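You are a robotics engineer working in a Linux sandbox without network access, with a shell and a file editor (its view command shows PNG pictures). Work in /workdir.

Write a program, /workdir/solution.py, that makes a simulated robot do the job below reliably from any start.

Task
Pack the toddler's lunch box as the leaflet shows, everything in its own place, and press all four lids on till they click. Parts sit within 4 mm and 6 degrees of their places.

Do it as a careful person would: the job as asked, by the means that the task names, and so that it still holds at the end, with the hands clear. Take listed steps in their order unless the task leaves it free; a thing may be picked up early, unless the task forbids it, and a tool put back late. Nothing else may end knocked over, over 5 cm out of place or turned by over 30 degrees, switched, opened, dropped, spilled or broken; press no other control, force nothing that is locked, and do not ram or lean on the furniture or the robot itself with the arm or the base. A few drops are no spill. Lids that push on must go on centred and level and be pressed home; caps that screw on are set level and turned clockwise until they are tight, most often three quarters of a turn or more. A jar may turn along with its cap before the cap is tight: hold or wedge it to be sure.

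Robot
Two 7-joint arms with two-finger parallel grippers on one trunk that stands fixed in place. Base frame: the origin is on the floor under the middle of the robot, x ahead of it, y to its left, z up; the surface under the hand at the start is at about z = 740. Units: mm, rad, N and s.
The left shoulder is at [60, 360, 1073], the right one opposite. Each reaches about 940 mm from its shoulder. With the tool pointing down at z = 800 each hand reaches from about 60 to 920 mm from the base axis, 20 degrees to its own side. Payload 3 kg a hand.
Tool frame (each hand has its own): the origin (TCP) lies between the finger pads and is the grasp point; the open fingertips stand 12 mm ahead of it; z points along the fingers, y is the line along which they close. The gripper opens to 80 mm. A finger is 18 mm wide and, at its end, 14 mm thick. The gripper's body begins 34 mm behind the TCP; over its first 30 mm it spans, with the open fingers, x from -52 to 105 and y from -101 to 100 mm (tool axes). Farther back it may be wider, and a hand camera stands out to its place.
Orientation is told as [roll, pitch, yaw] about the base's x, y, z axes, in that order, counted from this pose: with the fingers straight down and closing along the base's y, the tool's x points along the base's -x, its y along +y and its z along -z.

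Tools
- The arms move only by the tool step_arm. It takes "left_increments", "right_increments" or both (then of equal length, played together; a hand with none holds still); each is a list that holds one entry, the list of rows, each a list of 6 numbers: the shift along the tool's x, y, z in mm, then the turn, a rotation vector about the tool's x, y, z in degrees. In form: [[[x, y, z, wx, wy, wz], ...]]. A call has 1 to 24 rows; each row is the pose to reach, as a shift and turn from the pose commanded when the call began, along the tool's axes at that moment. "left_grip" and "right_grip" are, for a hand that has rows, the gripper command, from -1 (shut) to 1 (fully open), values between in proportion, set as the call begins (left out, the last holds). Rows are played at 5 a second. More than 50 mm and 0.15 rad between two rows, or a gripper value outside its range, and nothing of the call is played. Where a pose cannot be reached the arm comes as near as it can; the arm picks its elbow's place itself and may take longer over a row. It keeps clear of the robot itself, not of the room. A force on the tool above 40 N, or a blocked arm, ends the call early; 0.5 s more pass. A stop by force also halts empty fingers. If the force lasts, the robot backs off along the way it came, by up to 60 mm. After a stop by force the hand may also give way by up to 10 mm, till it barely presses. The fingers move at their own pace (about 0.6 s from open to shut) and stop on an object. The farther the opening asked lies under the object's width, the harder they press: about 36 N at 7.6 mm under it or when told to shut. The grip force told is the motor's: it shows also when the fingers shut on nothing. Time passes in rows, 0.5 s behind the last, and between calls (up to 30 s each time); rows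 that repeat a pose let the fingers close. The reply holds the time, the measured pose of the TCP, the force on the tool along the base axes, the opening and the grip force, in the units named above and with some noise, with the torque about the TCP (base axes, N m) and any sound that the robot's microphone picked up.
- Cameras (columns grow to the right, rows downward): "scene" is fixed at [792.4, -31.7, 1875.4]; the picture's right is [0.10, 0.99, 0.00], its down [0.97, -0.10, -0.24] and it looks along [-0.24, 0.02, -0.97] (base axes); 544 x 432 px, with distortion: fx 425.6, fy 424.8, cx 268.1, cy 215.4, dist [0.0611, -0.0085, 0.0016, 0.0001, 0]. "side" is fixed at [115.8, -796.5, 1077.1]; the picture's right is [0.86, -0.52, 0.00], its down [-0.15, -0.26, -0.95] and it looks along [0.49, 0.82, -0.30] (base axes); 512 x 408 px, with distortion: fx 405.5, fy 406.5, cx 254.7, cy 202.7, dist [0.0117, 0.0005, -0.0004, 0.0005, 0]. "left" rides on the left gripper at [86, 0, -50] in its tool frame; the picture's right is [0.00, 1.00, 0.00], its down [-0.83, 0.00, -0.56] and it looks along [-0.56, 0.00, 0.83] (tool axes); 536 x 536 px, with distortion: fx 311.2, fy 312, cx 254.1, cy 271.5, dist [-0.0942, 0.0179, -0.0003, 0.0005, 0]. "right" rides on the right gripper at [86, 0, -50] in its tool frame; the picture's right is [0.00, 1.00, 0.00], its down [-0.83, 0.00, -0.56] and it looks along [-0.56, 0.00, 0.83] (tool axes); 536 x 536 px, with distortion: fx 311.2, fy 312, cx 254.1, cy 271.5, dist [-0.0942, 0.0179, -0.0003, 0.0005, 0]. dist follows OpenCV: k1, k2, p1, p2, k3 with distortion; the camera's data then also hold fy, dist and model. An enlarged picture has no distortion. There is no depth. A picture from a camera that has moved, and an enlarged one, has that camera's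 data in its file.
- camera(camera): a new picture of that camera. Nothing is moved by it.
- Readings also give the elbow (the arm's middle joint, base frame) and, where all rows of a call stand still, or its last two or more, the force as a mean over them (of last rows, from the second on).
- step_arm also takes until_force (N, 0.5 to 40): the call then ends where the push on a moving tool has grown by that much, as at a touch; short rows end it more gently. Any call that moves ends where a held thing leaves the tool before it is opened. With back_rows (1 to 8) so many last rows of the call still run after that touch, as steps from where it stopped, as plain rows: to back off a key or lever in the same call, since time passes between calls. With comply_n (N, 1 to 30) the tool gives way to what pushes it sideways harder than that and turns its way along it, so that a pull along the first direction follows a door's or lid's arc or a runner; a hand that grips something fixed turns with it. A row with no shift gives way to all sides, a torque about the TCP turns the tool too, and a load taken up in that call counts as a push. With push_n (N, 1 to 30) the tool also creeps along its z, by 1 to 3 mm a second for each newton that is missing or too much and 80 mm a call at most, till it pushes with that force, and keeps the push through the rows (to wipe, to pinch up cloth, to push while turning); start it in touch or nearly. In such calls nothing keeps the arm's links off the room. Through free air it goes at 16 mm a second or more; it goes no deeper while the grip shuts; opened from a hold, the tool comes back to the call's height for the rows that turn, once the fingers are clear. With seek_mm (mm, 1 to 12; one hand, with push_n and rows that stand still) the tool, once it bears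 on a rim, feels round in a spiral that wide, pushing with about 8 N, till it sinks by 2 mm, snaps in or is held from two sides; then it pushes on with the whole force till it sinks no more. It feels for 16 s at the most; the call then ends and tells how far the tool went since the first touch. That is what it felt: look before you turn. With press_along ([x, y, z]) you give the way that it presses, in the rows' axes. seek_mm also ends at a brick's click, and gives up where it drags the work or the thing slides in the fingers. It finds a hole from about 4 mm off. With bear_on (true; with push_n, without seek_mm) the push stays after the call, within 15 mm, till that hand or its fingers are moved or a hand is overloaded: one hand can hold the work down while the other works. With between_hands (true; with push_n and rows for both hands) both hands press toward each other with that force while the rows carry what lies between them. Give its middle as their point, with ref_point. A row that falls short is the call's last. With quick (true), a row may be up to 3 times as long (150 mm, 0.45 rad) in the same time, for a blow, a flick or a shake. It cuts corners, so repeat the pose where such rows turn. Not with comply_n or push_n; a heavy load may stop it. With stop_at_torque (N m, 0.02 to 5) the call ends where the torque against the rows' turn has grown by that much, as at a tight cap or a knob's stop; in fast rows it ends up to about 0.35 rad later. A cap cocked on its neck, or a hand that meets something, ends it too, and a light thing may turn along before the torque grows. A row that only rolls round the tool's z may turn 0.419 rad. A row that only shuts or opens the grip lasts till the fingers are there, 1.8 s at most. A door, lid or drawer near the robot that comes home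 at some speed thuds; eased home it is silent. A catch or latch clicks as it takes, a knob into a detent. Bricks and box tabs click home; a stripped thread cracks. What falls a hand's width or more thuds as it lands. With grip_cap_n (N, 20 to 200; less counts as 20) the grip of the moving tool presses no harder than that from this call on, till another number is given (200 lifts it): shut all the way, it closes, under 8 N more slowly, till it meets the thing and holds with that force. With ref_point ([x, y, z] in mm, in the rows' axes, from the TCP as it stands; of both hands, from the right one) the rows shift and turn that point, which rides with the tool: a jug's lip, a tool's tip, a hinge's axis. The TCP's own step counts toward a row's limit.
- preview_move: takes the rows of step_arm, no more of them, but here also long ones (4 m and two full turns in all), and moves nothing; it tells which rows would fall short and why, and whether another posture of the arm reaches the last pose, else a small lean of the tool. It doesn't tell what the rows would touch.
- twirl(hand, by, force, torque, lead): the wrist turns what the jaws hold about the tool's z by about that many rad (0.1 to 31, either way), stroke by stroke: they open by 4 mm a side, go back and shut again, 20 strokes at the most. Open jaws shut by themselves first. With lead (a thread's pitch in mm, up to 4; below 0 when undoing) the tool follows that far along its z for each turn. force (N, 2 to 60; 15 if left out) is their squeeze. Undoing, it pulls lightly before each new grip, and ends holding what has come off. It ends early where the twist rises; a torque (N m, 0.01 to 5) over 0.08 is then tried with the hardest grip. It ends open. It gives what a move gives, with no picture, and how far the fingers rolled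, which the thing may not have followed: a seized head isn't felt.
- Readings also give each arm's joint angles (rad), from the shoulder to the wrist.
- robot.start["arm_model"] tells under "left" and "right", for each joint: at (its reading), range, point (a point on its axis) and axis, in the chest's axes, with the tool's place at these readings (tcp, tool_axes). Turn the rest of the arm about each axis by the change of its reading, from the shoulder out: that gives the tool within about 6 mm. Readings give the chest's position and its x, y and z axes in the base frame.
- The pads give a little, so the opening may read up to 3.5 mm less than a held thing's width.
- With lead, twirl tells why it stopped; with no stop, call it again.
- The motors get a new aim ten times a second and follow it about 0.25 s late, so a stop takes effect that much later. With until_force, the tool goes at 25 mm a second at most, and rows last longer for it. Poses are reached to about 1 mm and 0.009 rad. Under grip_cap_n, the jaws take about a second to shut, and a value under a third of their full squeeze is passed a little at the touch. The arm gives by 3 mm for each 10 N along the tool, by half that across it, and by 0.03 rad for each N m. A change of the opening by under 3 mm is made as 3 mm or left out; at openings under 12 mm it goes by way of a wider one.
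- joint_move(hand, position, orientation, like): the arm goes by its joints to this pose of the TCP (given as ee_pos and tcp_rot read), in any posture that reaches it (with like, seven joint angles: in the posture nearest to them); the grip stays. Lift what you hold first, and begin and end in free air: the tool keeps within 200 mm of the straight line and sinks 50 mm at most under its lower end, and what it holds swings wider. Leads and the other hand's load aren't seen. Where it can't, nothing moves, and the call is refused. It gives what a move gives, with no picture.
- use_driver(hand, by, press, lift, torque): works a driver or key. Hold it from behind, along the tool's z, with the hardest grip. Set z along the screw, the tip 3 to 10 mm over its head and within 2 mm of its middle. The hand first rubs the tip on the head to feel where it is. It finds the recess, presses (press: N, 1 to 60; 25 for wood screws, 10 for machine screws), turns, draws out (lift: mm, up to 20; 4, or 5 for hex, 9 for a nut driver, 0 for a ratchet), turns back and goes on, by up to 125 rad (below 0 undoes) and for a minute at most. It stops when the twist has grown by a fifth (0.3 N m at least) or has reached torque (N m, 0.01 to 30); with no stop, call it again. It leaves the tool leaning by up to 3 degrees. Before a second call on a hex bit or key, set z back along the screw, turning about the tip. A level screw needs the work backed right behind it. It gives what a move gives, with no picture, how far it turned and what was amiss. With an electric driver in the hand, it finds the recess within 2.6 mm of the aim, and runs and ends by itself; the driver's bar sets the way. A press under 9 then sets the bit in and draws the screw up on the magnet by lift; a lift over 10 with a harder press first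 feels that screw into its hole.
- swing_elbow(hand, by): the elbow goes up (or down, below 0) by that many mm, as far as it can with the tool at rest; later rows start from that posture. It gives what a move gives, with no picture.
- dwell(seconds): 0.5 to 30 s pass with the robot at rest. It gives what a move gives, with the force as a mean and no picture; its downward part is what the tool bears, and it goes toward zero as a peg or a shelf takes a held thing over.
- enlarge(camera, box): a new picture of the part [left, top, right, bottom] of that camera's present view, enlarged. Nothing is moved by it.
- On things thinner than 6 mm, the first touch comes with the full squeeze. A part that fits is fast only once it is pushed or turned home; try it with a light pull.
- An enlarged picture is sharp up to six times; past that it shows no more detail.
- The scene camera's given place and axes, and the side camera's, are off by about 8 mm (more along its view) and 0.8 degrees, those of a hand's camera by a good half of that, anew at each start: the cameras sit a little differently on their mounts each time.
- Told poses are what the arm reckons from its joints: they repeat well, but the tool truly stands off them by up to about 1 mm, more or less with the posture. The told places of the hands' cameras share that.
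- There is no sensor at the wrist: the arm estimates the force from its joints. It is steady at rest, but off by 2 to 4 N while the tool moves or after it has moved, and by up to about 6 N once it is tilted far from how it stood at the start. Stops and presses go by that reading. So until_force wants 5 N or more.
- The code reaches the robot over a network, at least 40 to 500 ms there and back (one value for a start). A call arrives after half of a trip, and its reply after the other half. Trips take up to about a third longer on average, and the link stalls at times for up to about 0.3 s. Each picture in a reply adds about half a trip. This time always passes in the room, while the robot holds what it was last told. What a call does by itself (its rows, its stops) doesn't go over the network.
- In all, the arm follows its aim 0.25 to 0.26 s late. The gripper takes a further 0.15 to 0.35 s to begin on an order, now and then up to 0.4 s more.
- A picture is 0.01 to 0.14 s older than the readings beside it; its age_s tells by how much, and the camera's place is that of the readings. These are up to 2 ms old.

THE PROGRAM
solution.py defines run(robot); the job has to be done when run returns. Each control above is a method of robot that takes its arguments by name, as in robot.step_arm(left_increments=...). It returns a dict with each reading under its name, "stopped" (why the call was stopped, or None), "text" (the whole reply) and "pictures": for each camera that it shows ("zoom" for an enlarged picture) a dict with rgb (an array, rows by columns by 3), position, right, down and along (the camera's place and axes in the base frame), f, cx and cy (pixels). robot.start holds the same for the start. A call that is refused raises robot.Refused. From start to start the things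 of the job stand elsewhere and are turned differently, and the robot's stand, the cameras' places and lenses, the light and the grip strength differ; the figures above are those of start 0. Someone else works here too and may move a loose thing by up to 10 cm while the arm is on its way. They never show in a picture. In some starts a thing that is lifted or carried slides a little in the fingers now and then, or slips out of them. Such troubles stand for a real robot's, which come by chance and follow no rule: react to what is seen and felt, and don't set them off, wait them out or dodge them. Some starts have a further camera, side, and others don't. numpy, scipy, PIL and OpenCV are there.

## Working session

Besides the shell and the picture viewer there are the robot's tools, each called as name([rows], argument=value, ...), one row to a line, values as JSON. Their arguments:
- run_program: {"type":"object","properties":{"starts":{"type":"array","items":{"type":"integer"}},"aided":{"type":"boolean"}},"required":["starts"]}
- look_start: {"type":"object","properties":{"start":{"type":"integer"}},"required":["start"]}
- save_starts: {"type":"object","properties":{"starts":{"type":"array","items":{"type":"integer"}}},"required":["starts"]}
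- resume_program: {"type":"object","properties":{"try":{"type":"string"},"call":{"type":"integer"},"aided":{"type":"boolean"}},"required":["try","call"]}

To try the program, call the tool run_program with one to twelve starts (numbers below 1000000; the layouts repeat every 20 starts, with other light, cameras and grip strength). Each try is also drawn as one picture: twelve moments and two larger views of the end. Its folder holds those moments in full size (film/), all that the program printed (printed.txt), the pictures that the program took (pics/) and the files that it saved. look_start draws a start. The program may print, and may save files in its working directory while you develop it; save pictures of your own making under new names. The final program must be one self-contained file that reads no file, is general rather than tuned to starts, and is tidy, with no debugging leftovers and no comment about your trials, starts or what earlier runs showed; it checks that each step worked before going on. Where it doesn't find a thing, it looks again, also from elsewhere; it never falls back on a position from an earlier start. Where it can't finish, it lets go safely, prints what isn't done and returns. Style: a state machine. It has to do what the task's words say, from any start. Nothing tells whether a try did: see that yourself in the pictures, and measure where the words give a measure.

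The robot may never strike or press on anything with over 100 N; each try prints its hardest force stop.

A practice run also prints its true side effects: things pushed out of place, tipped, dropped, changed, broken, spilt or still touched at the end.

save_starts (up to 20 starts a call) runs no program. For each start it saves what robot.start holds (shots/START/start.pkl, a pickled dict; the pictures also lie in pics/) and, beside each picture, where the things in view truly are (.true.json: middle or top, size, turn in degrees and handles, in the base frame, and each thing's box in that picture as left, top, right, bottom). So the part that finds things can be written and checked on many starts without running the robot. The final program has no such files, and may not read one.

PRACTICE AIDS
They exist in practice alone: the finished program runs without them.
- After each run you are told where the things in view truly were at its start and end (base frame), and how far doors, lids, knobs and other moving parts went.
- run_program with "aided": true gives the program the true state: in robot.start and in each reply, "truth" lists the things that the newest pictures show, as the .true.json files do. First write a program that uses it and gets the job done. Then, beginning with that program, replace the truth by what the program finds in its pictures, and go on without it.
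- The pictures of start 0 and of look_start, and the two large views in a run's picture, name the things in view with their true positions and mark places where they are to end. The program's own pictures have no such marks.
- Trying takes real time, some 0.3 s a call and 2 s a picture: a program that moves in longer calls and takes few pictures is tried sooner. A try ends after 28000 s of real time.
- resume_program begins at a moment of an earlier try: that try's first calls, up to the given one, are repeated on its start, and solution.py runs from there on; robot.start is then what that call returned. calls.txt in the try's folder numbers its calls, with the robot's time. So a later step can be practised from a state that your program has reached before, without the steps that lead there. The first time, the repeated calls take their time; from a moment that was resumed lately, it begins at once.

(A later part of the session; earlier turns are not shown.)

```bash
cd /workdir; cat src/b_shapes.py
```

```text
# ----------------------------------------------------------------------------- the parts

def ring(length, width, radius, z, steps=6):
    """A rectangle with round corners (a circle if the radius is half its size) at height z."""
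    angles = np.linspace(0, np.pi / 2, steps)
    corners = []
    for quarter, (sx, sy) in enumerate([(1, 1), (-1, 1), (-1, -1), (1, -1)]):
        a = angles + quarter * np.pi / 2
        corners.append(np.c_[sx * (length / 2 - radius) + radius * np.cos(a),
                             sy * (width / 2 - radius) + radius * np.sin(a), np.full(steps, z)])
    return np.vstack(corners)


def circle(radius, z):
    return ring(2 * radius, 2 * radius, radius, z, 13)


def slab(length, width, height, corner, edge, at=(0, 0, 0)):
    """Surface points of an upright block or disc with rounded edges, its foot at `at`."""
    rings = []
    for angle in np.linspace(0, np.pi / 2, 4):
        inset, rise = edge * (1 - np.cos(angle)), edge * (1 - np.sin(angle))
        for z in (rise, height - rise):
            rings.append(ring(length - 2 * inset, width - 2 * inset, max(corner - inset, 0), z,
                              13 if corner > 10 else 4))
    return np.vstack(rings) + at


def block(x, y, z):
    """The eight corners of a block given by its extents."""
    return np.array([(a, b, c) for a in x for b in y for c in z], float)


def lying(points, rotation):
    """The frame of a body that is turned by a rotation vector and rests on the level z = 0."""
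    frame = pose(rotation=turn(rotation))
    placed = apply(frame, points)
    return shifted(frame, -np.r_[(placed.min(0) + placed.max(0))[:2] / 2, placed[:, 2].min()])


@dataclass(eq=False)
class Kind:
    """A sort of thing. Its frame stands in the middle of its foot, x along its length."""
    name: str
    colour: str
    symmetry: int                               # equal turns about z; 0 for round
    hulls: list                                 # convex bodies that show: (points, colour)
    faces: list = field(default_factory=list)   # flat faces, anticlockwise: (points, colour)
    solids: list = None                         # convex bodies that hide things and stop the hand
    count: int = 1
    falls: tuple = ()                           # turns to the other ways in which it can lie

    def __post_init__(self):
        self.solids = self.solids or [points for points, _ in self.hulls]
        self.points = np.vstack([points for points, _ in self.hulls])
        self.centres = [(points.min(0) + points.max(0)) / 2 for points, _ in self.hulls]
        self.size = np.ptp(self.points, axis=0)
        self.middle = np.array([0, 0, self.size[2] / 2])
        self.rests = [np.eye(4)] + [lying(self.points, np.array(fall) * DEG) for fall in self.falls]


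def squeezed(kind, width):
    """A soft thing as it looks between jaws that leave it this width."""
    scale = (1, min(width / kind.size[1], 1), 1)
    hulls, faces = ([(points * scale, colour) for points, colour in parts] for parts in (kind.hulls, kind.faces))
    return Kind(kind.name, kind.colour, kind.symmetry, hulls, faces)


def make_pot(colour):
    body = np.vstack([circle(21.8, 0), circle(23, 3.5), circle(25, 38)])
    return Kind(f"{colour} pot", colour, 0, [(body, colour)])


def make_disc(name, diameter, height, edge, count):
    return Kind(name, "white", 0, [(slab(diameter, diameter, height, diameter / 2, edge), "white")],
                [(circle(diameter / 2 - 0.15, height - 0.7 * edge), "white")], count=count)


def make_divider(name, colour, length, count):
    body = np.vstack([ring(length - 8, 3.4, 0, 0, 1), ring(length, 3.4, 0, 5, 1), ring(length, 3.4, 0, 36, 1)])
    return Kind(name, colour, 2, [(body, colour)], count=count)


def make_fork():
    handle, head = slab(63, 16.5, 15.5, 3.3, 3.3, (-20.5, 0, 0)), slab(30, 22, 4, 1.5, 1.5, (37, 0, 4.8))
    return Kind("fork", "pink", 1, [(handle, "pink"), (head, "pink")])


def make_spoon():
    handle = slab(63, 16.5, 15.5, 3.3, 3.3, (-20.5, 0, 0))
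    bowl = [circle(12 * np.cos(a), 9.3 - 6.7 * np.sin(a)) * (1.2, 1, 1) + (37.3, 0, 0) for a in (0, 0.4, 0.8, 1.2)]
    return Kind("spoon", "red", 1, [(handle, "red"), (np.vstack(bowl), "red")])


def make_sandwich():
    jam = np.array([[25, -22, 9.7], [25, 22, 9.7], [25, 22, 14], [25, -22, 14]])
    faces = [(apply(level(0, 0, 0, k * np.pi / 2), jam), "jam") for k in range(4)]
    return Kind("sandwich", "bread", 4, [(slab(50, 50, 22, 3, 2.5), "bread")], faces, count=2)


def make_muffin():
    dome = [circle(25.3 * np.cos(a), 25.5 + 16 * np.sin(a)) for a in np.radians([0, 15, 30, 45, 60, 75, 88])]
    case = np.vstack([circle(17.8, 0), circle(24.3, 25.3)])
    return Kind("muffin", "brown", 0, [(np.vstack(dome), "brown"), (case, "white")], falls=([0, 75, 0],))


def make_box():
    body = np.vstack([ring(170.5, 236.5, 4, 0.3), ring(172, 238, 5, 3), ring(172, 238, 5, RIM - 1),
                      ring(170.8, 236.8, 4.4, RIM)])
    walls = [block((s * 83, s * 86), (-119, 119), (0, RIM)) for s in (-1, 1)]
    walls += [block((-86, 86), (s * 116, s * 119), (0, RIM)) for s in (-1, 1)]
    return Kind("lunch box", "blue", 1, [(body, "blue")], solids=walls + PARTITIONS)


def make_cover():
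    plate = slab(245.5, 180, 13, 8, 5)
    return Kind("box lid", "lime", 2, [(plate, "lime")], solids=[plate, block((-45, 45), (-7, 7), (13, 38))])


def make_leaflet():
    """It leans back from its foot, along its own y."""
    sheet = np.array([(x, 150 * k, 2 + 265 * k) for x in (-210.5, 210.5) for k in (0, 1)])
    steps = [block((-208, 208), (2.5 * k + 4, 155), (0, 4.5 * k + 4.5)) for k in range(60)]
    return Kind("leaflet", "white", 1, [(sheet, "white")], solids=steps)


FLOOR, RIM, SLOTS = 4.0, 56.0, (-36, 0, 36)
PARTITIONS = [block((47, 50), (-116, 116), (0, 40)), block((-83, 47), (-90, -87), (0, 40)),
              block((50, 83), (-1.5, 1.5), (0, 40))]
BOX, COVER, LEAFLET = make_box(), make_cover(), make_leaflet()
BOARD = Kind("cutting board", "wood", 2, [(slab(250, 165, 10, 4, 3), "wood")])
RACK = Kind("rack", "tan", 2, [(slab(170, 106, 6, 1, 1), "tan")],
            solids=[block((-85, 85), (-53, 53), (0, 6))] + [
                block((-50, 50), (y + s * 3, y + s * 9), (0, 17)) for y in SLOTS for s in (-1, 1)])
LONG_DIVIDER = make_divider("long divider", "lime", 201, 1)
SHORT_DIVIDER = make_divider("short divider", "yellow", 128, 2)
ORANGE_POT, GREEN_POT, PURPLE_POT = (make_pot(colour) for colour in ("orange", "green", "purple"))
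POT_LID = make_disc("pot lid", 56.7, 11.3, 1.5, 3)
RICE_CAKE = make_disc("rice cake", 50, 16, 2.8, 2)
SANDWICH, MUFFIN, FORK, SPOON = make_sandwich(), make_muffin(), make_fork(), make_spoon()
ICE_PACK = Kind("ice pack", "ice", 2, [(slab(118.3, 20.2, 45.6, 3.7, 3.7), "ice")])
SUPPORTS, DIVIDERS = (BOARD, RACK), (LONG_DIVIDER, SHORT_DIVIDER)
PARTS = (LONG_DIVIDER, SHORT_DIVIDER, ORANGE_POT, GREEN_POT, PURPLE_POT, POT_LID, RICE_CAKE, SANDWICH, MUFFIN,
         FORK, SPOON, ICE_PACK)
KINDS = (BOX, LEAFLET, COVER) + SUPPORTS + PARTS
```

```bash
cd /workdir; cat src/g_packer.py
```

```text
# ----------------------------------------------------------------------------- the job

@dataclass
class Step:
    kind: Kind
    place: np.ndarray       # in the box's frame


NEAR, FAR, CELLS, QUARTER = -51.5, 15.5, (-54.5, 14.5, 83.5), np.pi / 2
POTS = (ORANGE_POT, GREEN_POT, PURPLE_POT)
STEPS = [
    Step(LONG_DIVIDER, level(-18, 14.5, FLOOR, QUARTER)),
    Step(SHORT_DIVIDER, level(-18, -20, FLOOR)), Step(SHORT_DIVIDER, level(-18, 49, FLOOR)),
    *(Step(pot, level(FAR, cell, FLOOR)) for pot, cell in zip(POTS, CELLS)),
    *(Step(POT_LID, level(FAR, cell, 36.5)) for cell in CELLS),
    Step(MUFFIN, level(NEAR, CELLS[1], FLOOR)),
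    Step(RICE_CAKE, level(NEAR, CELLS[0], FLOOR)), Step(SANDWICH, level(NEAR, CELLS[2], FLOOR)),
    Step(RICE_CAKE, level(NEAR, CELLS[0], FLOOR + 16)), Step(SANDWICH, level(NEAR, CELLS[2], FLOOR + 22)),
    Step(FORK, level(66.5, -58.75, FLOOR, -QUARTER)), Step(SPOON, level(66.5, 58.75, FLOOR, -QUARTER)),
    Step(ICE_PACK, level(-18, -103, FLOOR)),
    Step(COVER, level(0, 0, 47, QUARTER)),
]


class Packer:
    """The state machine. Each state is a method that returns the next state, or raises a Fault."""

    PATIENCE = 6    # faults borne in one step

    def __init__(self, robot):
        self.robot, self.bench = robot, Bench(robot)
        self.todo = list(STEPS)
        self.plan = None
        self.in_hand = None     # the held thing's frame in the tool frame
        self.faults = 0

    def run(self):
        state = self.find_box
        while state:
            try:
                state = state()
            except (Fault, self.robot.Refused) as fault:
                print(f"{self.kind.name}: {fault}")
                self.faults += 1
                state = self.recover if self.faults <= self.PATIENCE else self.give_up

    @property
    def kind(self):
        return self.todo[0].kind

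    @property
    def arm(self):
        return self.plan.arm

    @property
    def goal(self):
        """Where the present step's part belongs; a pot's lid belongs where its pot really stands."""
        goal = self.bench.box.frame @ self.todo[0].place
        if self.kind is POT_LID:
            pots = [thing.frame for thing in self.bench.packed if thing.kind in POTS]
            goal[:2, 3] = min(pots, key=lambda pot: gap(pot, goal))[:2, 3]
        return goal

    @property
    def load(self):
        return apply(self.in_hand, skin(self.kind))

    def stations(self, arm, shift=0.0):
        """Tool poses from which an arm's camera covers its half of the table."""
        x = self.bench.box.middle[0] + shift
        return [tool((max(x + dx, 310), y * arm.side, 1080), 0) for dx, y in ((-190, 420), (60, 420), (60, 140), (-190, 140))]

    def sweep(self, shift):
        """Looks over the whole table again for what is missing."""
        bench = self.bench
        views = [view for arm in bench.arms for view in bench.tour(arm, self.stations(arm, shift))]
        bench.loose += discover(bench.missing(), views, bench.things)

    # ---- getting to know the table

    def find_box(self):
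        bench, views = self.bench, []
        for x, y, arm in product((520, 380, 680), (120, 380), bench.arms):
            views += bench.tour(arm, [tool((x, y * arm.side, 1080), 0)])
            found = search(BOX, views)
            if found and found[0].trust > 0.3:
                bench.box = found[0]
                return self.survey
        raise Fault("the box is not to be seen")

    def survey(self):
        """Calibrates each hand's camera on the box, and finds all the things."""
        bench, views = self.bench, []
        for arm in bench.arms:
            over_box = [tool((*bench.box.middle[:2], z), yaw * arm.side * DEG) @ pose((25, 0, 0))
                        for yaw, z in ((60, 1000), (-20, 960), (-105, 1000))]
            own = bench.tour(arm, self.stations(arm) + over_box)
            arm.balance = table_colour(own)
            for view in own:
                view.rebalance(arm.balance)
            start = search(BOX, own[-3:], area=around(bench.box.middle, 280))[0].frame
            arm.mount, frame = calibrate(own, level(*start[:2, 3], TABLE, yaw_of(start)))
            bench.box.frame = facing(frame, own[-3:])
            views += own
        bench.loose = discover(bench.missing(), views, bench.things)
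        if any(bench.missing().values()):
            self.sweep(40)
        return self.find

    def find(self):
        if not self.todo:
            return self.finish
        if not any(thing.kind is self.kind for thing in self.bench.loose):
            self.sweep((0, -50, 50)[self.faults % 3])
        return self.choose

    def choose(self):
        bench = self.bench
        plans = [Planner(bench.arms, bench.things, thing, self.goal).best()
                 for thing in bench.loose if thing.kind is self.kind]
        if not any(plans):
            raise Fault("there is none that a hand can take")
        self.plan = min(filter(None, plans), key=lambda plan: plan.cost)
        return self.approach

    # ---- taking a part

    def adapt_pick(self):
        """Brings the planned pick up to date; returns whether it is still much the same."""
        plan, old = self.plan, self.plan.pick
        plan.pick = best_pick(plan.arm, plan.thing, plan.grasp, Terrain(self.bench.things), old.tool)
        return (plan.pick.cost < old.cost + 20 and gap(plan.pick.tool, old.tool) < 12
                and angle_between(plan.pick.tool, old.tool) < 20 * DEG)

    def approach(self):
        bench, plan, arm = self.bench, self.plan, self.arm
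        height = max(80, 0.7 * self.kind.size[0])
        bench.travel(arm, shifted(plan.pick.tool, UP * height), plan.pick.opening)
        views = [bench.look(arm)]
        if not bench.relocate(plan.thing, views):
            views += bench.tour(arm, [shifted(plan.pick.tool, UP * 200)])
            if not bench.relocate(plan.thing, views):
                bench.loose.remove(plan.thing)
                raise Fault("it is no longer where it was")
        bench.review(plan.thing, views[0])
        return self.close_in if self.adapt_pick() else self.choose

    def close_in(self):
        """A last look, with the fingertips just above the part."""
        bench, plan, arm, thing = self.bench, self.plan, self.arm, self.plan.thing
        terrain = Terrain(bench.things)
        height = max(clear_height(plan.pick.tool, opening, None, terrain) for opening in (0, plan.pick.opening))
        if arm.move(raised_to(plan.pick.tool, max(arm.pose[2, 3], height)), raised_to(plan.pick.tool, height),
                    step=25, opening=plan.pick.opening):
            raise Fault("the hand does not get to it")
        prior = close_to(thing.frame, thing.kind.middle, (0.7, 0.7, 0.3, 0.003, 0.003, 0.02))
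        found = fit(thing.kind, thing.frame, [bench.look(arm)], prior, (4, 2.5, 1.5), bench.screens(thing))
        if found.score < 0.3:
            raise Fault("it is not under the hand")
        thing.frame = found.frame
        return self.grasp if self.adapt_pick() else self.choose

    def grasp(self):
        plan, arm, hold = self.plan, self.arm, HOLDS[self.kind]
        arm.move(raised_to(plan.pick.tool, arm.pose[2, 3]), opening=plan.pick.opening)
        arm.move(plan.pick.tool, step=5, until_force=7)
        if np.linalg.norm(arm.pose[:3, 3] - plan.pick.tool[:3, 3]) > 3:
            raise Fault("the fingers met something on their way down")
        offset = apply(inverse(arm.pose), plan.pick.tool[:3, 3] - UP * plan.pick.fall) * (1, 0, 1)
        for opening in np.arange(hold.width + 3.8, hold.squeeze, -3.2) if hold.soft else [hold.squeeze]:
            arm.grip(opening)
            if arm.read("grip_force") > 1.8 and arm.opening < hold.width + 1:
                break
        if not arm.holding or arm.opening > hold.width + 5:
            raise Fault("the jaws did not get hold of it")
        self.in_hand = pose(offset) @ inverse(plan.grasp)
        self.bench.loose.remove(plan.thing)
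        return self.carry

    # ---- bringing it to its place

    def carry(self):
        bench, arm = self.bench, self.arm
        height = clear_height(arm.pose, arm.opening, self.load, Terrain(bench.things, RIM))
        if height > arm.pose[2, 3] and arm.move(raised_to(arm.pose, height), step=12):
            raise Fault("it did not come up")
        if arm.holding:
            bench.travel(arm, shifted(self.plan.place.tool, UP * 12), load=self.load)
        if not arm.holding:
            raise Fault("it slipped out of the fingers")
        return self.aim

    def aim(self):
        """Measures the part in the hand and the box beneath it."""
        bench, plan, arm = self.bench, self.plan, self.arm
        view = bench.look(arm)
        held = bench.load_in_hand(arm, self.kind, arm.pose @ self.in_hand, view)
        self.in_hand = inverse(arm.pose) @ held.frame
        if plan.spot is not None:
            goals = [(shifted(plan.place.tool, -UP * plan.place.fall) @ inverse(plan.grasp), 0.0)]
        else:
            if self.kind is not COVER and not bench.follow_box(view, [held]):
                bench.go(arm, raised_to(arm.pose, 1000), load=self.load)
                bench.seek_box([bench.look(arm)])
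            goals = equals(self.kind, self.goal)
        old, plan.grasp = plan.place, inverse(self.in_hand)
        plan.place = best_place(arm, self.kind, goals, plan.grasp, Terrain(bench.things), old.tool)
        if plan.place.cost == np.inf:
            raise Fault("its place is out of reach")
        if gap(plan.place.tool, arm.pose) > 12 or angle_between(plan.place.tool, arm.pose) > 12 * DEG or arm.pose[2, 3] > 990:
            return self.carry
        return self.lower

    def lower(self):
        arm, place, hold = self.arm, self.plan.place, HOLDS[self.kind]
        arm.clicked = False
        for _ in range(2):
            arm.move(raised_to(place.tool, arm.pose[2, 3]))
        beyond = -1.0 * (place.fall < 1) if hold.soft else 3.0 * (place.fall < 0.5)
        arm.move(shifted(place.tool, UP * 5), step=5, until_force=8) or arm.move(
            shifted(place.tool, -UP * beyond), step=2, until_force=8)
        if not arm.holding:
            raise Fault("it slipped out of the fingers")
        if arm.pose[2, 3] > place.tool[2, 3] + 3.5:
            raise Fault("it does not go down into its place")
        return self.press_cover if self.kind is COVER and self.plan.spot is None else self.release

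    def release(self):
        bench, plan, arm = self.bench, self.plan, self.arm
        frame = shifted(arm.pose, -UP * plan.place.fall) @ self.in_hand
        arm.grip(plan.place.opening)
        self.in_hand = None
        if plan.spot is None:
            plan.thing.frame = self.goal
            bench.packed.append(plan.thing)
        else:
            plan.thing.frame = frame
            bench.loose.append(plan.thing)
        arm.move(shifted(arm.pose, UP * 45), step=12)
        if plan.spot is not None:
            return self.choose
        return self.press_lid if self.kind is POT_LID else self.check

    def press_lid(self):
        arm, top = self.arm, self.goal @ pose((0, 0, POT_LID.size[2] + 12))
        over = tool(top[:3, 3] + UP * 12, yaw_of(arm.pose @ DOWN))
        self.bench.go(arm, over, 0)
        arm.move(over, step=8)
        arm.move(shifted(over, -UP * 18), step=2, until_force=6)
        arm.call([[0.0] * 6] * 10, push_n=28)
        arm.move(shifted(over, UP * 20), step=12)
        if not arm.clicked:
            print("no click")
        return self.check

    def press_cover(self):
        arm = self.arm
        arm.call([[0.0] * 6] * 14, push_n=30)
        if not arm.clicked:
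            print("no click")
        arm.move(shifted(arm.pose, UP * 9), step=3)
        return self.release

    def check(self):
        bench, arm, thing = self.bench, self.arm, self.plan.thing
        bench.go(arm, raised_to(arm.pose, 950), 80)
        view = bench.look(arm)
        if self.kind is not COVER and not bench.follow_box(view):
            bench.seek_box([view])
        prior = close_to(thing.frame, thing.kind.middle, (5, 5, 0.5, 0.005, 0.005, 0.1))
        found = fit(thing.kind, thing.frame, [view], prior, (8, 5, 3, 2, 1.5), bench.screens(thing))
        if found.score > 0.4:
            thing.frame = found.frame
        self.todo.pop(0)
        self.faults = 0
        return self.find

    # ---- when something went wrong, and at the end

    def recover(self):
        if not self.bench.box:
            return self.find_box
        if self.plan is None:
            return self.find if self.bench.loose else self.survey
        arm = self.arm
        if self.in_hand is not None and arm.holding:
            if self.faults > 2:
                return self.give_up
            return self.carry
        self.in_hand = None
        arm.grip(max(self.plan.pick.opening, arm.opening))
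        arm.move(raised_to(arm.pose, max(arm.pose[2, 3], 880)), step=15)
        return self.find

    def finish(self):
        for arm in self.bench.arms:
            self.bench.park(arm)
        print("The lunch box is packed and shut.")

    def give_up(self):
        print("Not done:", ", ".join(step.kind.name for step in self.todo))


def run(robot):
    Packer(robot).run()
```

```bash
cd /workdir; cat src/c_vision.py
```

```text
# ----------------------------------------------------------------------------- seeing

# colour: middle of its hues, their half range, least and greatest saturation
COLOURS = {
    "blue": (216, 14, 0.45, 2), "lime": (79, 15, 0.45, 2), "green": (110, 20, 0.4, 2),
    "yellow": (50, 13, 0.5, 2), "orange": (19, 11, 0.68, 2), "brown": (20, 11, 0.48, 2),
    "red": (2, 11, 0.5, 2), "jam": (358, 22, 0.42, 2), "pink": (338, 17, 0.25, 0.8),
    "purple": (255, 30, 0.35, 2), "ice": (187, 20, 0.17, 0.65), "wood": (38, 13, 0.26, 0.75),
    "tan": (25, 11, 0.42, 0.9),
    "bread": (50, 18, 0.1, 0.46), "white": (45, 400, -1, 0.3),
}
PALE = ("white", "bread")


def hand_blocks(opening):
    """The gripper's body, pads and fingers in the tool frame."""
    half = opening / 2
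    blocks = [block((-32, 32), (-101, 101), (-64, -34))]
    for s in (-1, 1):
        blocks += [block((-9, 9), (s * half, s * (half + 14)), (-9, 12)),
                   block((-11, 11), (s * (half + 4), s * (half + 21)), (-16, -9)),
                   block((-11, 11), (s * (half + 8), s * (half + 27)), (-34, -16))]
    return blocks


def hidden(eye, points, frame, solids, swell=0.0):
    """Which points the bounding blocks of some solids hide from the eye."""
    start = apply(inverse(frame), eye)
    rays = apply(inverse(frame), points) - start + 1e-9
    near = (np.array([solid.min(0) for solid in solids])[:, None] - swell - start) / rays
    far = (np.array([solid.max(0) for solid in solids])[:, None] + swell - start) / rays
    enter, leave = np.minimum(near, far).max(2), np.maximum(near, far).min(2)
    return np.any((enter < leave) & (leave > 0) & (enter < 1 - (1.5 + 2 * swell) / np.linalg.norm(rays, axis=1)), axis=0)


class View:
    """A hand camera's picture with the pose of the camera and of its tool."""

    def __init__(self, picture, tool_pose, opening, mount, balance):
        axes = np.array([picture["right"], picture["down"], picture["along"]]).T
        self.told = pose(picture["position"], turn(turn_vector(axes)))
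        self.tool, self.hand = tool_pose, hand_blocks(opening)
        self.focal = np.array([picture["f"], picture.get("fy", picture["f"])])
        self.centre = np.array([picture["cx"], picture["cy"]])
        self.dist = np.array(picture.get("dist", np.zeros(5)), float)
        self.raw = picture["rgb"]
        self.limit = np.array(self.raw.shape[1::-1]) - 1
        self.remount(mount)
        self.rebalance(balance)

    def remount(self, mount):
        self.frame = self.told @ pose(mount[:3], turn(mount[3:]))
        self.eye = self.frame[:3, 3]

    def rebalance(self, balance):
        self.image = cv2.GaussianBlur((self.raw / balance).astype(np.float32), (0, 0), 0.8)
        self.hsv = cv2.cvtColor(self.image / 255, cv2.COLOR_RGB2HSV)
        self.maps = {}

    def project(self, points):
        """Pixels and depths of points in the base frame."""
        local = (points - self.eye) @ self.frame[:3, :3]
        depth = np.maximum(local[:, 2], 1.0)
        x, y = np.clip(local[:, :2] / depth[:, None], -1.5, 1.5).T
        k1, k2, p1, p2, k3 = self.dist
        r = x * x + y * y
        gain = 1 + r * (k1 + r * (k2 + r * k3))
        bent = np.c_[x * gain + 2 * p1 * x * y + p2 * (r + 2 * x * x), y * gain + p1 * (r + 2 * y * y) + 2 * p2 * x * y]
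        return bent * self.focal + self.centre, depth

    def sees(self, points, margin=4):
        """Which points lie in the picture and not behind the robot's own hand."""
        pixels, depth = self.project(points)
        inside = (depth > 20) & np.all((pixels > margin) & (pixels < self.limit - margin), axis=1)
        return inside & ~hidden(self.eye, points, self.tool, self.hand, 1.0)

    def field(self):
        """1 for the pixels that show the room, 0 for those of the hand and of the picture's border."""
        if "field" not in self.maps:
            rows, columns = np.mgrid[:self.limit[1] + 1:4, :self.limit[0] + 1:4]
            flat = cv2.undistortPoints(((np.c_[columns.ravel(), rows.ravel()] - self.centre) / self.focal)[:, None],
                                       np.eye(3), self.dist)[:, 0]
            seen = self.sees(apply(self.frame, 500 * np.c_[flat, np.ones(len(flat))])).reshape(rows.shape)
            self.maps["field"] = cv2.resize(cv2.erode(seen.astype(np.float32), np.ones((3, 3))), self.raw.shape[1::-1])
        return self.maps["field"]

    def sample(self, image, pixels):
        return cv2.remap(image, pixels.astype(np.float32), None, cv2.INTER_LINEAR, borderMode=cv2.BORDER_REPLICATE)

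    def likeness(self, colour):
        """For each pixel, from 0 to 1, how well it has this colour."""
        if colour not in self.maps:
            middle, spread, least, most = COLOURS[colour]
            hue, saturation, value = cv2.split(self.hsv)
            terms = [(spread - abs(wrap(hue - middle, 360))) / 6, (saturation - least) / 0.12,
                     (most - saturation) / 0.12, (value - 0.04) / 0.04]
            self.maps[colour] = np.clip(np.min(terms, axis=0) + 0.5, 0, 1).astype(np.float32)
        return self.maps[colour]

    def contrast(self, colour):
        """A map that falls where a thing of this colour ends; pale things end where it gets darker."""
        if colour not in PALE:
            return self.likeness(colour)
        if (colour, "pale") not in self.maps:
            self.maps[colour, "pale"] = 0.8 * np.log(self.image[..., 1:] + 12).sum(2) + 0.8 * self.likeness(colour)
        return self.maps[colour, "pale"]


def along_polygon(corners, spacing):
    """Evenly spread points on a closed polygon, and its direction at each."""
    sides = np.roll(corners, -1, axis=0) - corners
    lengths = np.linalg.norm(sides, axis=1)
    ends = np.cumsum(lengths)
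    marks = np.arange(spacing / 2, ends[-1], spacing)
    index = np.searchsorted(ends, marks)
    direction = unit(sides[index])
    return corners[index] + direction * (marks - ends[index] + lengths[index])[:, None], direction


def outline(kind, frame, view, screens=()):
    """The edges that a thing should show: per colour, its points, their pixels, outward normals and depths."""
    eye = apply(inverse(frame), view.eye)
    gaze = unit(kind.points.mean(0) - eye)
    across = unit(np.cross(gaze, [0.31, 0.95, 0.05]))
    axes = np.array([across, np.cross(gaze, across), gaze]).T

    def flat(points):
        local = (points - eye) @ axes
        return (100 * local[:, :2] / np.maximum(local[:, 2:], 1.0)).astype(np.float32)

    loops = [(points[cv2.convexHull(flat(points), returnPoints=False)[::-1, 0]], colour) for points, colour in kind.hulls]
    bodies = len(loops)
    for points, colour in kind.faces:
        normal = unit(np.cross(points - points[0], np.roll(points, -1, axis=0) - points[0]).sum(0))
        seen = flat(points) * np.float32(view.focal[0] / 100)
        if normal @ (eye - points.mean(0)) > 0 and cv2.contourArea(seen) > 1.8 * cv2.arcLength(seen, True):
            loops.append((points, colour))
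    result = []
    for number, (corners, colour) in enumerate(loops):
        points, direction = along_polygon(corners, np.clip(max(kind.size) / 30, 2.0, 4.0))
        placed = apply(frame, points)
        keep = view.sees(placed)
        for other in range(bodies if number < bodies else 0):
            if np.linalg.norm(kind.centres[other] - eye) < np.linalg.norm(kind.centres[number] - eye):
                border = flat(loops[other][0])
                sides = unit(np.roll(border, -1, axis=0) - border)
                offsets = flat(points)[:, None] - border
                keep &= (offsets[..., 1] * sides[:, 0] - offsets[..., 0] * sides[:, 1]).max(1) > 0.05
        for screen in screens:
            keep &= ~hidden(view.eye, placed, screen.frame, screen.kind.solids, 0.5)
        if keep.any():
            pixels, depth = view.project(placed[keep])
            tangent = unit(view.project(apply(frame, points[keep] + 0.2 * direction[keep]))[0] - pixels)
            result.append((colour, points[keep], pixels, np.c_[-tangent[:, 1], tangent[:, 0]], depth))
    return result


def match(kind, frame, view, reach, screens=()):
    """Finds, within reach (mm) of each outline point, the edge in the picture.

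    Returns rows of: the point (3), its edge's pixel (2), the normal (2), mm per pixel, the edge's
    clearness from 0 to 1, and its offset in pixels.
    """
    found = [np.zeros((0, 10))]
    for colour, points, pixels, normals, depth in outline(kind, frame, view, screens):
        scale = depth / view.focal[0]
        span = np.clip(reach / scale, 2.0, 40.0)
        steps = np.arange(-int(span.max()) - 4, int(span.max()) + 5.0)
        line = pixels[:, None] + normals[:, None] * steps[:, None]
        aside = 1.3 * normals[:, None, ::-1] * (1, -1)
        colours = sum(view.sample(view.image, line + k * aside) for k in (-1, 0, 1)) / 3
        inside = view.sample(view.contrast(colour), line)
        change = (colours[:, 2:] - colours[:, :-2]) / 2
        if colour not in PALE:
            change -= 0.85 * change.mean(2, keepdims=True)
        slope = np.linalg.norm(change, axis=2)
        slope, before, after = slope[:, 2:-2], slope[:, 1:-3], slope[:, 3:-1]
        light = (colours[:, 1:-5] + colours[:, 5:-1]).max(2) / 2 + 25
        fall = np.clip((inside[:, :-6] + inside[:, 1:-5] - inside[:, 5:-1] - inside[:, 6:]) / 2, 0, 1)
        clear = np.minimum(slope / light / 0.035, 1) * (0.2 + 0.8 * np.minimum(2 * fall, 1))
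        offset = steps[3:-3] + np.clip((before - after) / (2 * (before + after - 2 * slope) - 1e-6), -0.5, 0.5)
        peak = (slope >= before) & (slope > after) & (abs(offset) <= span[:, None])
        merit = peak * clear * (slope / light) ** 0.3 * np.exp(-(offset / span[:, None]) ** 2)
        best = np.arange(len(points)), merit.argmax(1)
        found.append(np.c_[points, pixels + normals * offset[best][:, None], normals, scale,
                           clear[best] * peak[best], offset[best]])
    return np.vstack(found)


def misses(edges, frame, view):
    """How far, in pixels, a thing's outline lies from the edges found."""
    return ((view.project(apply(frame, edges[:, :3]))[0] - edges[:, 3:5]) * edges[:, 5:7]).sum(1)


def adjust(residuals, nudges, weights, tolerance, prior):
    """Robust Gauss-Newton: the small change of parameters that makes residuals and prior least."""
    change = np.zeros(len(nudges))
    base, base_prior = residuals(change), prior(change)
    trials = np.diag(nudges)
    slopes = np.array([residuals(trial) - base for trial in trials]).T
    prior_slopes = np.array([prior(trial) - base_prior for trial in trials]).T
    for _ in range(6):
        weight = weights / (1 + ((base + slopes @ change) / tolerance) ** 2) ** 2
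        normal = slopes.T @ (slopes * weight[:, None]) + prior_slopes.T @ prior_slopes + 1e-7 * np.eye(len(change))
        change = -np.linalg.solve(normal, slopes.T @ (weight * base) + prior_slopes.T @ base_prior)
    return change * nudges


def moved(frame, change, about):
    """A frame shifted by change[:3] and turned by change[3:] about a point of its own."""
    pivot, rotation = apply(frame, about), turn(change[3:])
    return pose(pivot + change[:3] - rotation @ pivot, rotation) @ frame


@dataclass(eq=False)
class Thing:
    kind: Kind
    frame: np.ndarray
    score: float = 0.0      # the share of its outline that the pictures bear out
    seen: int = 0           # how many outline points were in view

    @property
    def middle(self):
        return apply(self.frame, self.kind.middle)

    @property
    def footprint(self):
        return cv2.convexHull(apply(self.frame, self.kind.points)[:, :2].astype(np.float32))

    @property
    def trust(self):
        """The score, less where little of the outline was in view."""
        return self.score * self.seen / (self.seen + 60)


def fit(kind, frame, views, prior, reaches=(8, 6, 4, 3, 2, 1.5), screens=()):
    """Moves a thing from this frame until its outline lies on the edges in the views.

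    prior(frame) gives further residuals that say where the thing can be.
    """
    for reach in reaches:
        sets = [(match(kind, frame, view, reach, screens), view) for view in views]
        edges = np.vstack([found for found, _ in sets])
        if len(edges) < 8:
            return Thing(kind, frame)
        change = adjust(
            lambda c: np.concatenate([misses(found, moved(frame, c, kind.middle), view) for found, view in sets]),
            np.array([0.05] * 3 + [0.001] * 3), 0.3 * edges[:, 8], np.maximum(0.6 * reach / edges[:, 7], 1.2),
            lambda c: prior(moved(frame, c, kind.middle)))
        frame = moved(frame, change, kind.middle)
    edges = np.vstack([match(kind, frame, view, 2.0, screens) for view in views])
    near = abs(edges[:, 9]) < np.maximum(1.0 / edges[:, 7], 1.2)
    return Thing(kind, frame, float((near * edges[:, 8]).sum() / max(len(edges), 30)), len(edges))


def resting(kind, start, height=0.3, lean=0.001):
    """Prior for a thing that keeps the height and the lean of its start, within these slacks."""
    level_of = apply(start, kind.middle)[2]
    return lambda frame: np.r_[(apply(frame, kind.middle)[2] - level_of) / height, (frame[2, :3] - start[2, :3]) / lean]


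def close_to(start, about, slacks, axes=np.eye(3)):
    """Prior for a thing near its start; slacks are for the shifts of a point and the turns, along these axes."""
    def prior(frame):
        shift = apply(frame, about) - apply(start, about)
        return np.r_[shift @ axes, turn_vector(frame[:3, :3] @ start[:3, :3].T) @ axes] / slacks
    return prior


def facing(box_frame, views):
    """The box's frame the right way round: its outline is the same both ways, but not its partitions."""
    def evidence(frame):
        total = 0.0
        for view, partition in product(views, PARTITIONS[:2]):
            low, high = partition.min(0), partition.max(0)
            across = np.eye(3)[np.argmin(high - low)]
            middle, along = (low + high) / 2 + UP * high[2] / 2, (high - low) * (1 - across - UP)
            line = middle + np.linspace(-0.4, 0.4, 25)[:, None] * along
            points = apply(frame, line[:, None] + np.arange(-4, 5)[:, None] * across)
            if view.sees(points[:, 4]).all():
                light = view.sample(view.image, view.project(points.reshape(-1, 3))[0].reshape(25, 9, 2)).sum(2)
                total += abs(np.median(np.diff(np.log(light + 15)), axis=0)).sum()
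        return total

    return max((box_frame, box_frame @ level(0, 0, 0, np.pi)), key=evidence)


def calibrate(views, box_frame):
    """The error of a hand camera's told pose, and the box's frame, from views of the box."""
    mount = np.zeros(6)
    spread = np.array([5, 5, 5, 0.01, 0.01, 0.01])

    def placed(change):
        for view in views:
            view.remount(mount + change[:6])
        return moved(box_frame, np.r_[change[6:8], 0, 0, 0, change[8]], np.zeros(3))

    def residuals(change):
        frame = placed(change)
        return np.concatenate([misses(found, frame, view) for found, view in sets])

    for reach in (14, 10, 6, 4, 3, 2, 2):
        sets = [(match(BOX, box_frame, view, reach), view) for view in views]
        edges = np.vstack([found for found, _ in sets])
        change = adjust(residuals, np.array([0.05] * 3 + [2e-4] * 3 + [0.05, 0.05, 5e-4]), 0.3 * edges[:, 8],
                        np.maximum(0.6 * reach / edges[:, 7], 1.0), lambda c: (mount + c[:6]) / spread)
        box_frame = placed(change)
        mount = mount + change[:6]
    return mount, box_frame


def table_colour(views):
    """The colour cast of a camera: the tint of the grey table top in its pictures."""
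    tints = []
    for view in views:
        pixels = view.raw[:int(0.6 * view.limit[1]):4, ::4].reshape(-1, 3).astype(float)
        top = pixels.max(1)
        grey = (np.ptp(pixels, axis=1) < 0.35 * top) & (top > 60) & (top < 190)
        tints.append(pixels[grey] / pixels[grey].mean(1, keepdims=True))
    return np.median(np.vstack(tints), axis=0)
```

```bash
cd /workdir; cat src/d_search.py src/f_bench.py
```

```text
# ----------------------------------------------------------------------------- finding

GRID = 3.0
CREDIBLE = 0.38
WORK_AREA = np.array([[240.0, -720.0], [1060.0, 720.0]])


def covers(footprint, point, margin=0.0):
    return cv2.pointPolygonTest(footprint, tuple(map(float, point[:2])), True) > -margin


def plan_view(colour, height, views, area):
    """How strongly the views show a colour at each place of a level plane."""
    x, y = np.mgrid[area[0, 0]:area[1, 0]:GRID, area[0, 1]:area[1, 1]:GRID]
    points = np.c_[x.ravel(), y.ravel(), np.full(x.size, height)]
    total, weights = np.zeros(x.shape), np.full(x.shape, 0.03)
    for view in views:
        pixels = view.project(points)[0].reshape(*x.shape, 2)
        steepness = ((view.eye[2] - height) / np.linalg.norm(points - view.eye, axis=1)).reshape(x.shape)
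        weight = view.sample(view.field(), pixels) * steepness ** 4
        table = np.median(view.contrast(colour)[view.field() > 0][::16])
        total += weight * np.maximum(view.sample(view.contrast(colour), pixels) - table, -0.1)
        weights += weight
    return (total / weights).astype(np.float32)


def stencil(kind, frame):
    """A filter that answers to a thing's footprint standing out from its surround."""
    half = int(np.linalg.norm(kind.size[:2]) / 2 / GRID) + 9
    inside = np.zeros((2 * half + 1,) * 2, np.uint8)
    for points, colour in kind.hulls:
        if colour == kind.colour:
            corners = (apply(frame, points)[:, 1::-1] / GRID + half) * 16
            cv2.fillConvexPoly(inside, cv2.convexHull(corners.astype(np.int32)), 1, shift=4)
    smear = int((0.55 * kind.size[2] - kind.size[1]) / 2 / GRID)
    if smear > 0:
        inside = cv2.dilate(inside, disc(smear))
    away = cv2.distanceTransform(1 - inside, cv2.DIST_L2, 3)
    core = (inside > 0) & (cv2.distanceTransform(inside, cv2.DIST_L2, 3) < 7)
    surround = (away > 1) & (away < 6)
    return (core / core.sum() - surround / surround.sum()).astype(np.float32)


def guesses(kind, rest, views, area, number, taken):
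    """The likeliest frames on the table, away from the taken footprints, for a thing that lies in this way."""
    coloured = apply(rest, np.vstack([points for points, colour in kind.hulls if colour == kind.colour]))
    rest = shifted(rest, (coloured.min(0) + coloured.max(0)) * (-0.5, -0.5, 0))
    image = plan_view(kind.colour, TABLE + min(kind.size[2], 22) + 2, views, area)
    order = kind.symmetry if tilt_of(rest) < 0.1 else 1
    step = np.clip(14 / max(kind.size[:2]), 4 * DEG, 30 * DEG)
    yaws = np.arange(0, 2 * np.pi / order, step) if order else [0.0]
    answers = np.array([cv2.filter2D(image, -1, stencil(kind, level(0, 0, 0, yaw) @ rest)) for yaw in yaws])
    best = answers.max(0)
    peaks = np.argwhere((best == cv2.dilate(best, np.ones((9, 9)))) & (best > 0.1))
    peaks = [peak for peak in peaks if not any(covers(footprint, area[0] + GRID * peak) for footprint in taken)]
    frames = []
    for i, j in sorted(peaks, key=lambda peak: -best[tuple(peak)])[:number]:
        yaw = yaws[answers[:, i, j].argmax()]
        turns = [0] if order != 1 else [0, np.pi] if kind.symmetry else np.arange(8) * np.pi / 4
        frames += [level(*(area[0] + GRID * np.array([i, j])), TABLE, yaw + extra) @ rest for extra in turns]
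    return frames


def best_views(kind, frame, views, number=4):
    """The views that show most of a thing, and from nearest."""
    points = apply(frame, kind.points[::max(len(kind.points) // 24, 1)])
    merits = [view.sees(points).mean() ** 2 / np.linalg.norm(view.eye - frame[:3, 3]) for view in views]
    return [views[k] for k in np.argsort(merits)[::-1][:number] if merits[k] > 0.1 * max(merits)]


def footings(kind, frame, supports):
    """The ways in which a thing at this place may rest: on the table, on a support, or against its edge.

    Yields each as a starting frame, its prior and the handicap of its score.
    """
    middle = apply(frame, kind.middle)
    base = shifted(frame, UP * (TABLE - apply(frame, kind.points)[:, 2].min()))
    on_table = True
    for support in supports:
        local, half = apply(inverse(support.frame), middle)[:2], support.kind.size[:2] / 2
        outward = local - np.clip(local, -half + 6, half - 6)
        beyond, height = (abs(local) - half).max(), support.kind.size[2]
        on_table &= beyond > -6
        if beyond < 6:
            start = shifted(base, UP * height)
            yield start, resting(kind, start), 0.0
        if -6 < beyond < max(kind.size[:2]) / 2 + 8 and kind.size[0] < 150:
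            down = unit(support.frame[:3, :2] @ outward)
            slope = np.arctan2(height, max(kind.size[:2]) * 0.75)
            start = moved(base, np.r_[0, 0, height * 0.7, slope * np.cross(UP, down)], kind.middle)
            yield start, resting(kind, start, 2.0, 0.1), 0.03
    if on_table:
        yield base, resting(kind, base), 0.0


def settle(kind, frame, views, supports, screens=(), reaches=(10, 6, 4, 2.5, 1.5)):
    """The best fit of a thing near this frame."""
    views = best_views(kind, frame, views)
    fits = [Thing(kind, frame)]
    for start, prior, handicap in footings(kind, frame, supports) if views else ():
        fits.append(fit(kind, start, views, prior, reaches, screens))
        fits[-1].score -= handicap
    return max(fits, key=lambda thing: thing.score)


def search(kind, views, known=(), area=WORK_AREA):
    """All that looks like this kind of thing in the views, apart from the known things; the best first."""
    supports = [thing for thing in known if thing.kind in SUPPORTS]
    screens = [thing for thing in known if thing.kind in (BOX, RACK)]
    taken = [thing.footprint for thing in known if thing.kind not in SUPPORTS]
    number = kind.count + (9 if kind.colour in PALE else 3)
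    reaches = (25, 15, 10, 6, 4, 2.5, 1.5) if kind.size[0] > 150 else (10, 6, 4, 2.5, 1.5)
    frames = [frame for rest in kind.rests for frame in guesses(kind, rest, views, area, number, taken)]
    if kind in DIVIDERS:
        frames += [rack.frame @ level(0, y, 0) for rack in supports if rack.kind is RACK for y in SLOTS]
    found = [settle(kind, frame, views, supports, screens, reaches) for frame in frames]
    return sorted(found, key=lambda thing: -thing.trust)


def overlap(first, second):
    """Whether two fitted things claim the same room."""
    return (first.kind in SUPPORTS) == (second.kind in SUPPORTS) and (
        covers(first.footprint, second.middle, 6) or covers(second.footprint, first.middle, 6))


def discover(wanted, views, known, area=WORK_AREA):
    """Looks for as many things of each kind as wanted says, apart from the known ones."""
    found = []
    for group in ((BOX, LEAFLET, COVER, BOARD, RACK), PARTS):
        fits = [thing for kind in group if wanted.get(kind) for thing in search(kind, views, known + found, area)]
        for thing in sorted(fits, key=lambda thing: -thing.trust):
            if (thing.trust > CREDIBLE and sum(other.kind is thing.kind for other in found) < wanted[thing.kind]
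                    and not any(overlap(thing, other) for other in known + found)):
                found.append(thing)
    return found


# ----------------------------------------------------------------------------- the bench

def around(point, radius):
    return np.clip(point[:2] + np.array([[-radius], [radius]]), *WORK_AREA)


def straightened(thing):
    """A thing's frame without its lean, unless it has fallen over."""
    if tilt_of(thing.frame) > 35 * DEG:
        return thing.frame
    return moved(thing.frame, np.r_[0, 0, 0, -lean_of(thing.frame[:3, 2])], thing.kind.middle)


class Bench:
    """What is known of the things on the table, and the means to look at them and to move over them."""

    def __init__(self, robot):
        self.robot, self.readings = robot, dict(robot.start)
        self.arms = [Arm(robot, name, self.readings) for name in ("left", "right")]
        self.box, self.loose, self.packed = None, [], []

    @property
    def things(self):
        return ([self.box] if self.box else []) + self.loose + self.packed

    def missing(self):
        """How many things of each kind are not accounted for."""
        return {kind: kind.count - sum(thing.kind is kind for thing in self.things) for kind in KINDS}

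    def screens(self, thing):
        return [other for other in self.things if other is not thing and other.kind not in (BOARD, LEAFLET)
                and gap(other.frame, thing.frame) < 150 + other.kind.size[0] / 2]

    def go(self, arm, goal, opening=None, load=None):
        """Takes a hand and the points of its load to the goal, or above it, well over all that may stand about."""
        widest = max(arm.opening, opening or 0)
        stop = arm.move(*route(arm, goal, widest, load, Terrain(self.things, RIM)), opening=opening)
        if stop:
            raise Fault(f"the {arm.name} hand was stopped on its way: {stop}")

    def park(self, arm):
        if np.linalg.norm(arm.pose[:3, 3] - arm.home[:3, 3]) > 20:
            self.go(arm, arm.home, 80)

    def travel(self, arm, goal, opening=None, load=None):
        """As go, once the other arm is out of the way."""
        self.park(self.arms[arm is self.arms[0]])
        self.go(arm, goal, opening, load)

    def look(self, arm):
        reply = self.robot.camera(camera=arm.name)
        self.readings.update(reply)
        return View(reply["pictures"][arm.name], arm.pose, arm.opening, arm.mount, arm.balance)

    def tour(self, arm, stations):
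        """Views from each of these tool poses."""
        views = []
        for station in stations:
            self.travel(arm, station, 80)
            views.append(self.look(arm))
        return views

    def move_box(self, frame):
        change = frame @ inverse(self.box.frame)
        for thing in [self.box] + self.packed:
            thing.frame = change @ thing.frame

    def follow_box(self, view, screens=()):
        """Fits the box near where it was; returns whether the view bears it out."""
        prior = close_to(self.box.frame, np.zeros(3), (1, 1, 0.3, 0.001, 0.001, 0.01))
        found = fit(BOX, self.box.frame, [view], prior, (6, 4, 2.5, 1.5), screens)
        if found.score > 0.4:
            self.move_box(level(*found.frame[:2, 3], TABLE, yaw_of(found.frame)))
        return found.score > 0.4

    def seek_box(self, views):
        """Finds the box after it has been moved."""
        found = search(BOX, views, area=around(self.box.middle, 280))
        if not found or found[0].trust < CREDIBLE:
            raise Fault("the box is not to be seen")
        yaw = yaw_of(self.box.frame)
        self.move_box(level(*found[0].frame[:2, 3], TABLE, yaw + wrap(yaw_of(found[0].frame) - yaw, np.pi)))

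    def relocate(self, thing, views):
        """Finds a loose thing where it was or, failing that, nearby; returns whether it did."""
        others = [other for other in self.things if other is not thing]
        supports = [other for other in others if other.kind in SUPPORTS]
        found = settle(thing.kind, straightened(thing), views, supports, self.screens(thing), (6, 4, 2.5, 1.5))
        if found.score < 0.55:
            nearby = discover({thing.kind: 1}, views, others, around(thing.middle, 120 + thing.kind.size[0] / 2))
            found = max([found] + nearby, key=lambda candidate: candidate.trust)
        if found.score > 0.4:
            thing.frame = found.frame
        return found.score > 0.4

    def review(self, thing, view):
        """Notices neighbours of a thing that are no longer where they were."""
        for other in self.screens(thing):
            if other in self.loose and other.kind not in SUPPORTS:
                found = fit(other.kind, other.frame, [view], resting(other.kind, other.frame), (4, 2), self.screens(other))
                if found.seen > 50 and found.score < 0.25:
                    self.relocate(other, [view])

    def load_in_hand(self, arm, kind, frame, view):
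        """Fits a held thing; it may have slid or swung between the pads."""
        shape = squeezed(kind, arm.opening + 1) if HOLDS[kind].soft else kind
        pads = apply(inverse(frame), view.tool[:3, 3])
        tight, loose = (fit(shape, frame, [view], close_to(frame, pads, slacks, view.tool[:3, :3]), reaches)
                        for slacks, reaches in (((1, 1, 0.4, 0.003, 0.005, 0.003), (4, 2.5, 1.5)),
                                                ((5, 1, 5, 0.01, 0.1, 0.01), (10, 7, 4, 2.5, 1.5))))
        return loose if loose.score > tight.score + 0.15 else tight
```

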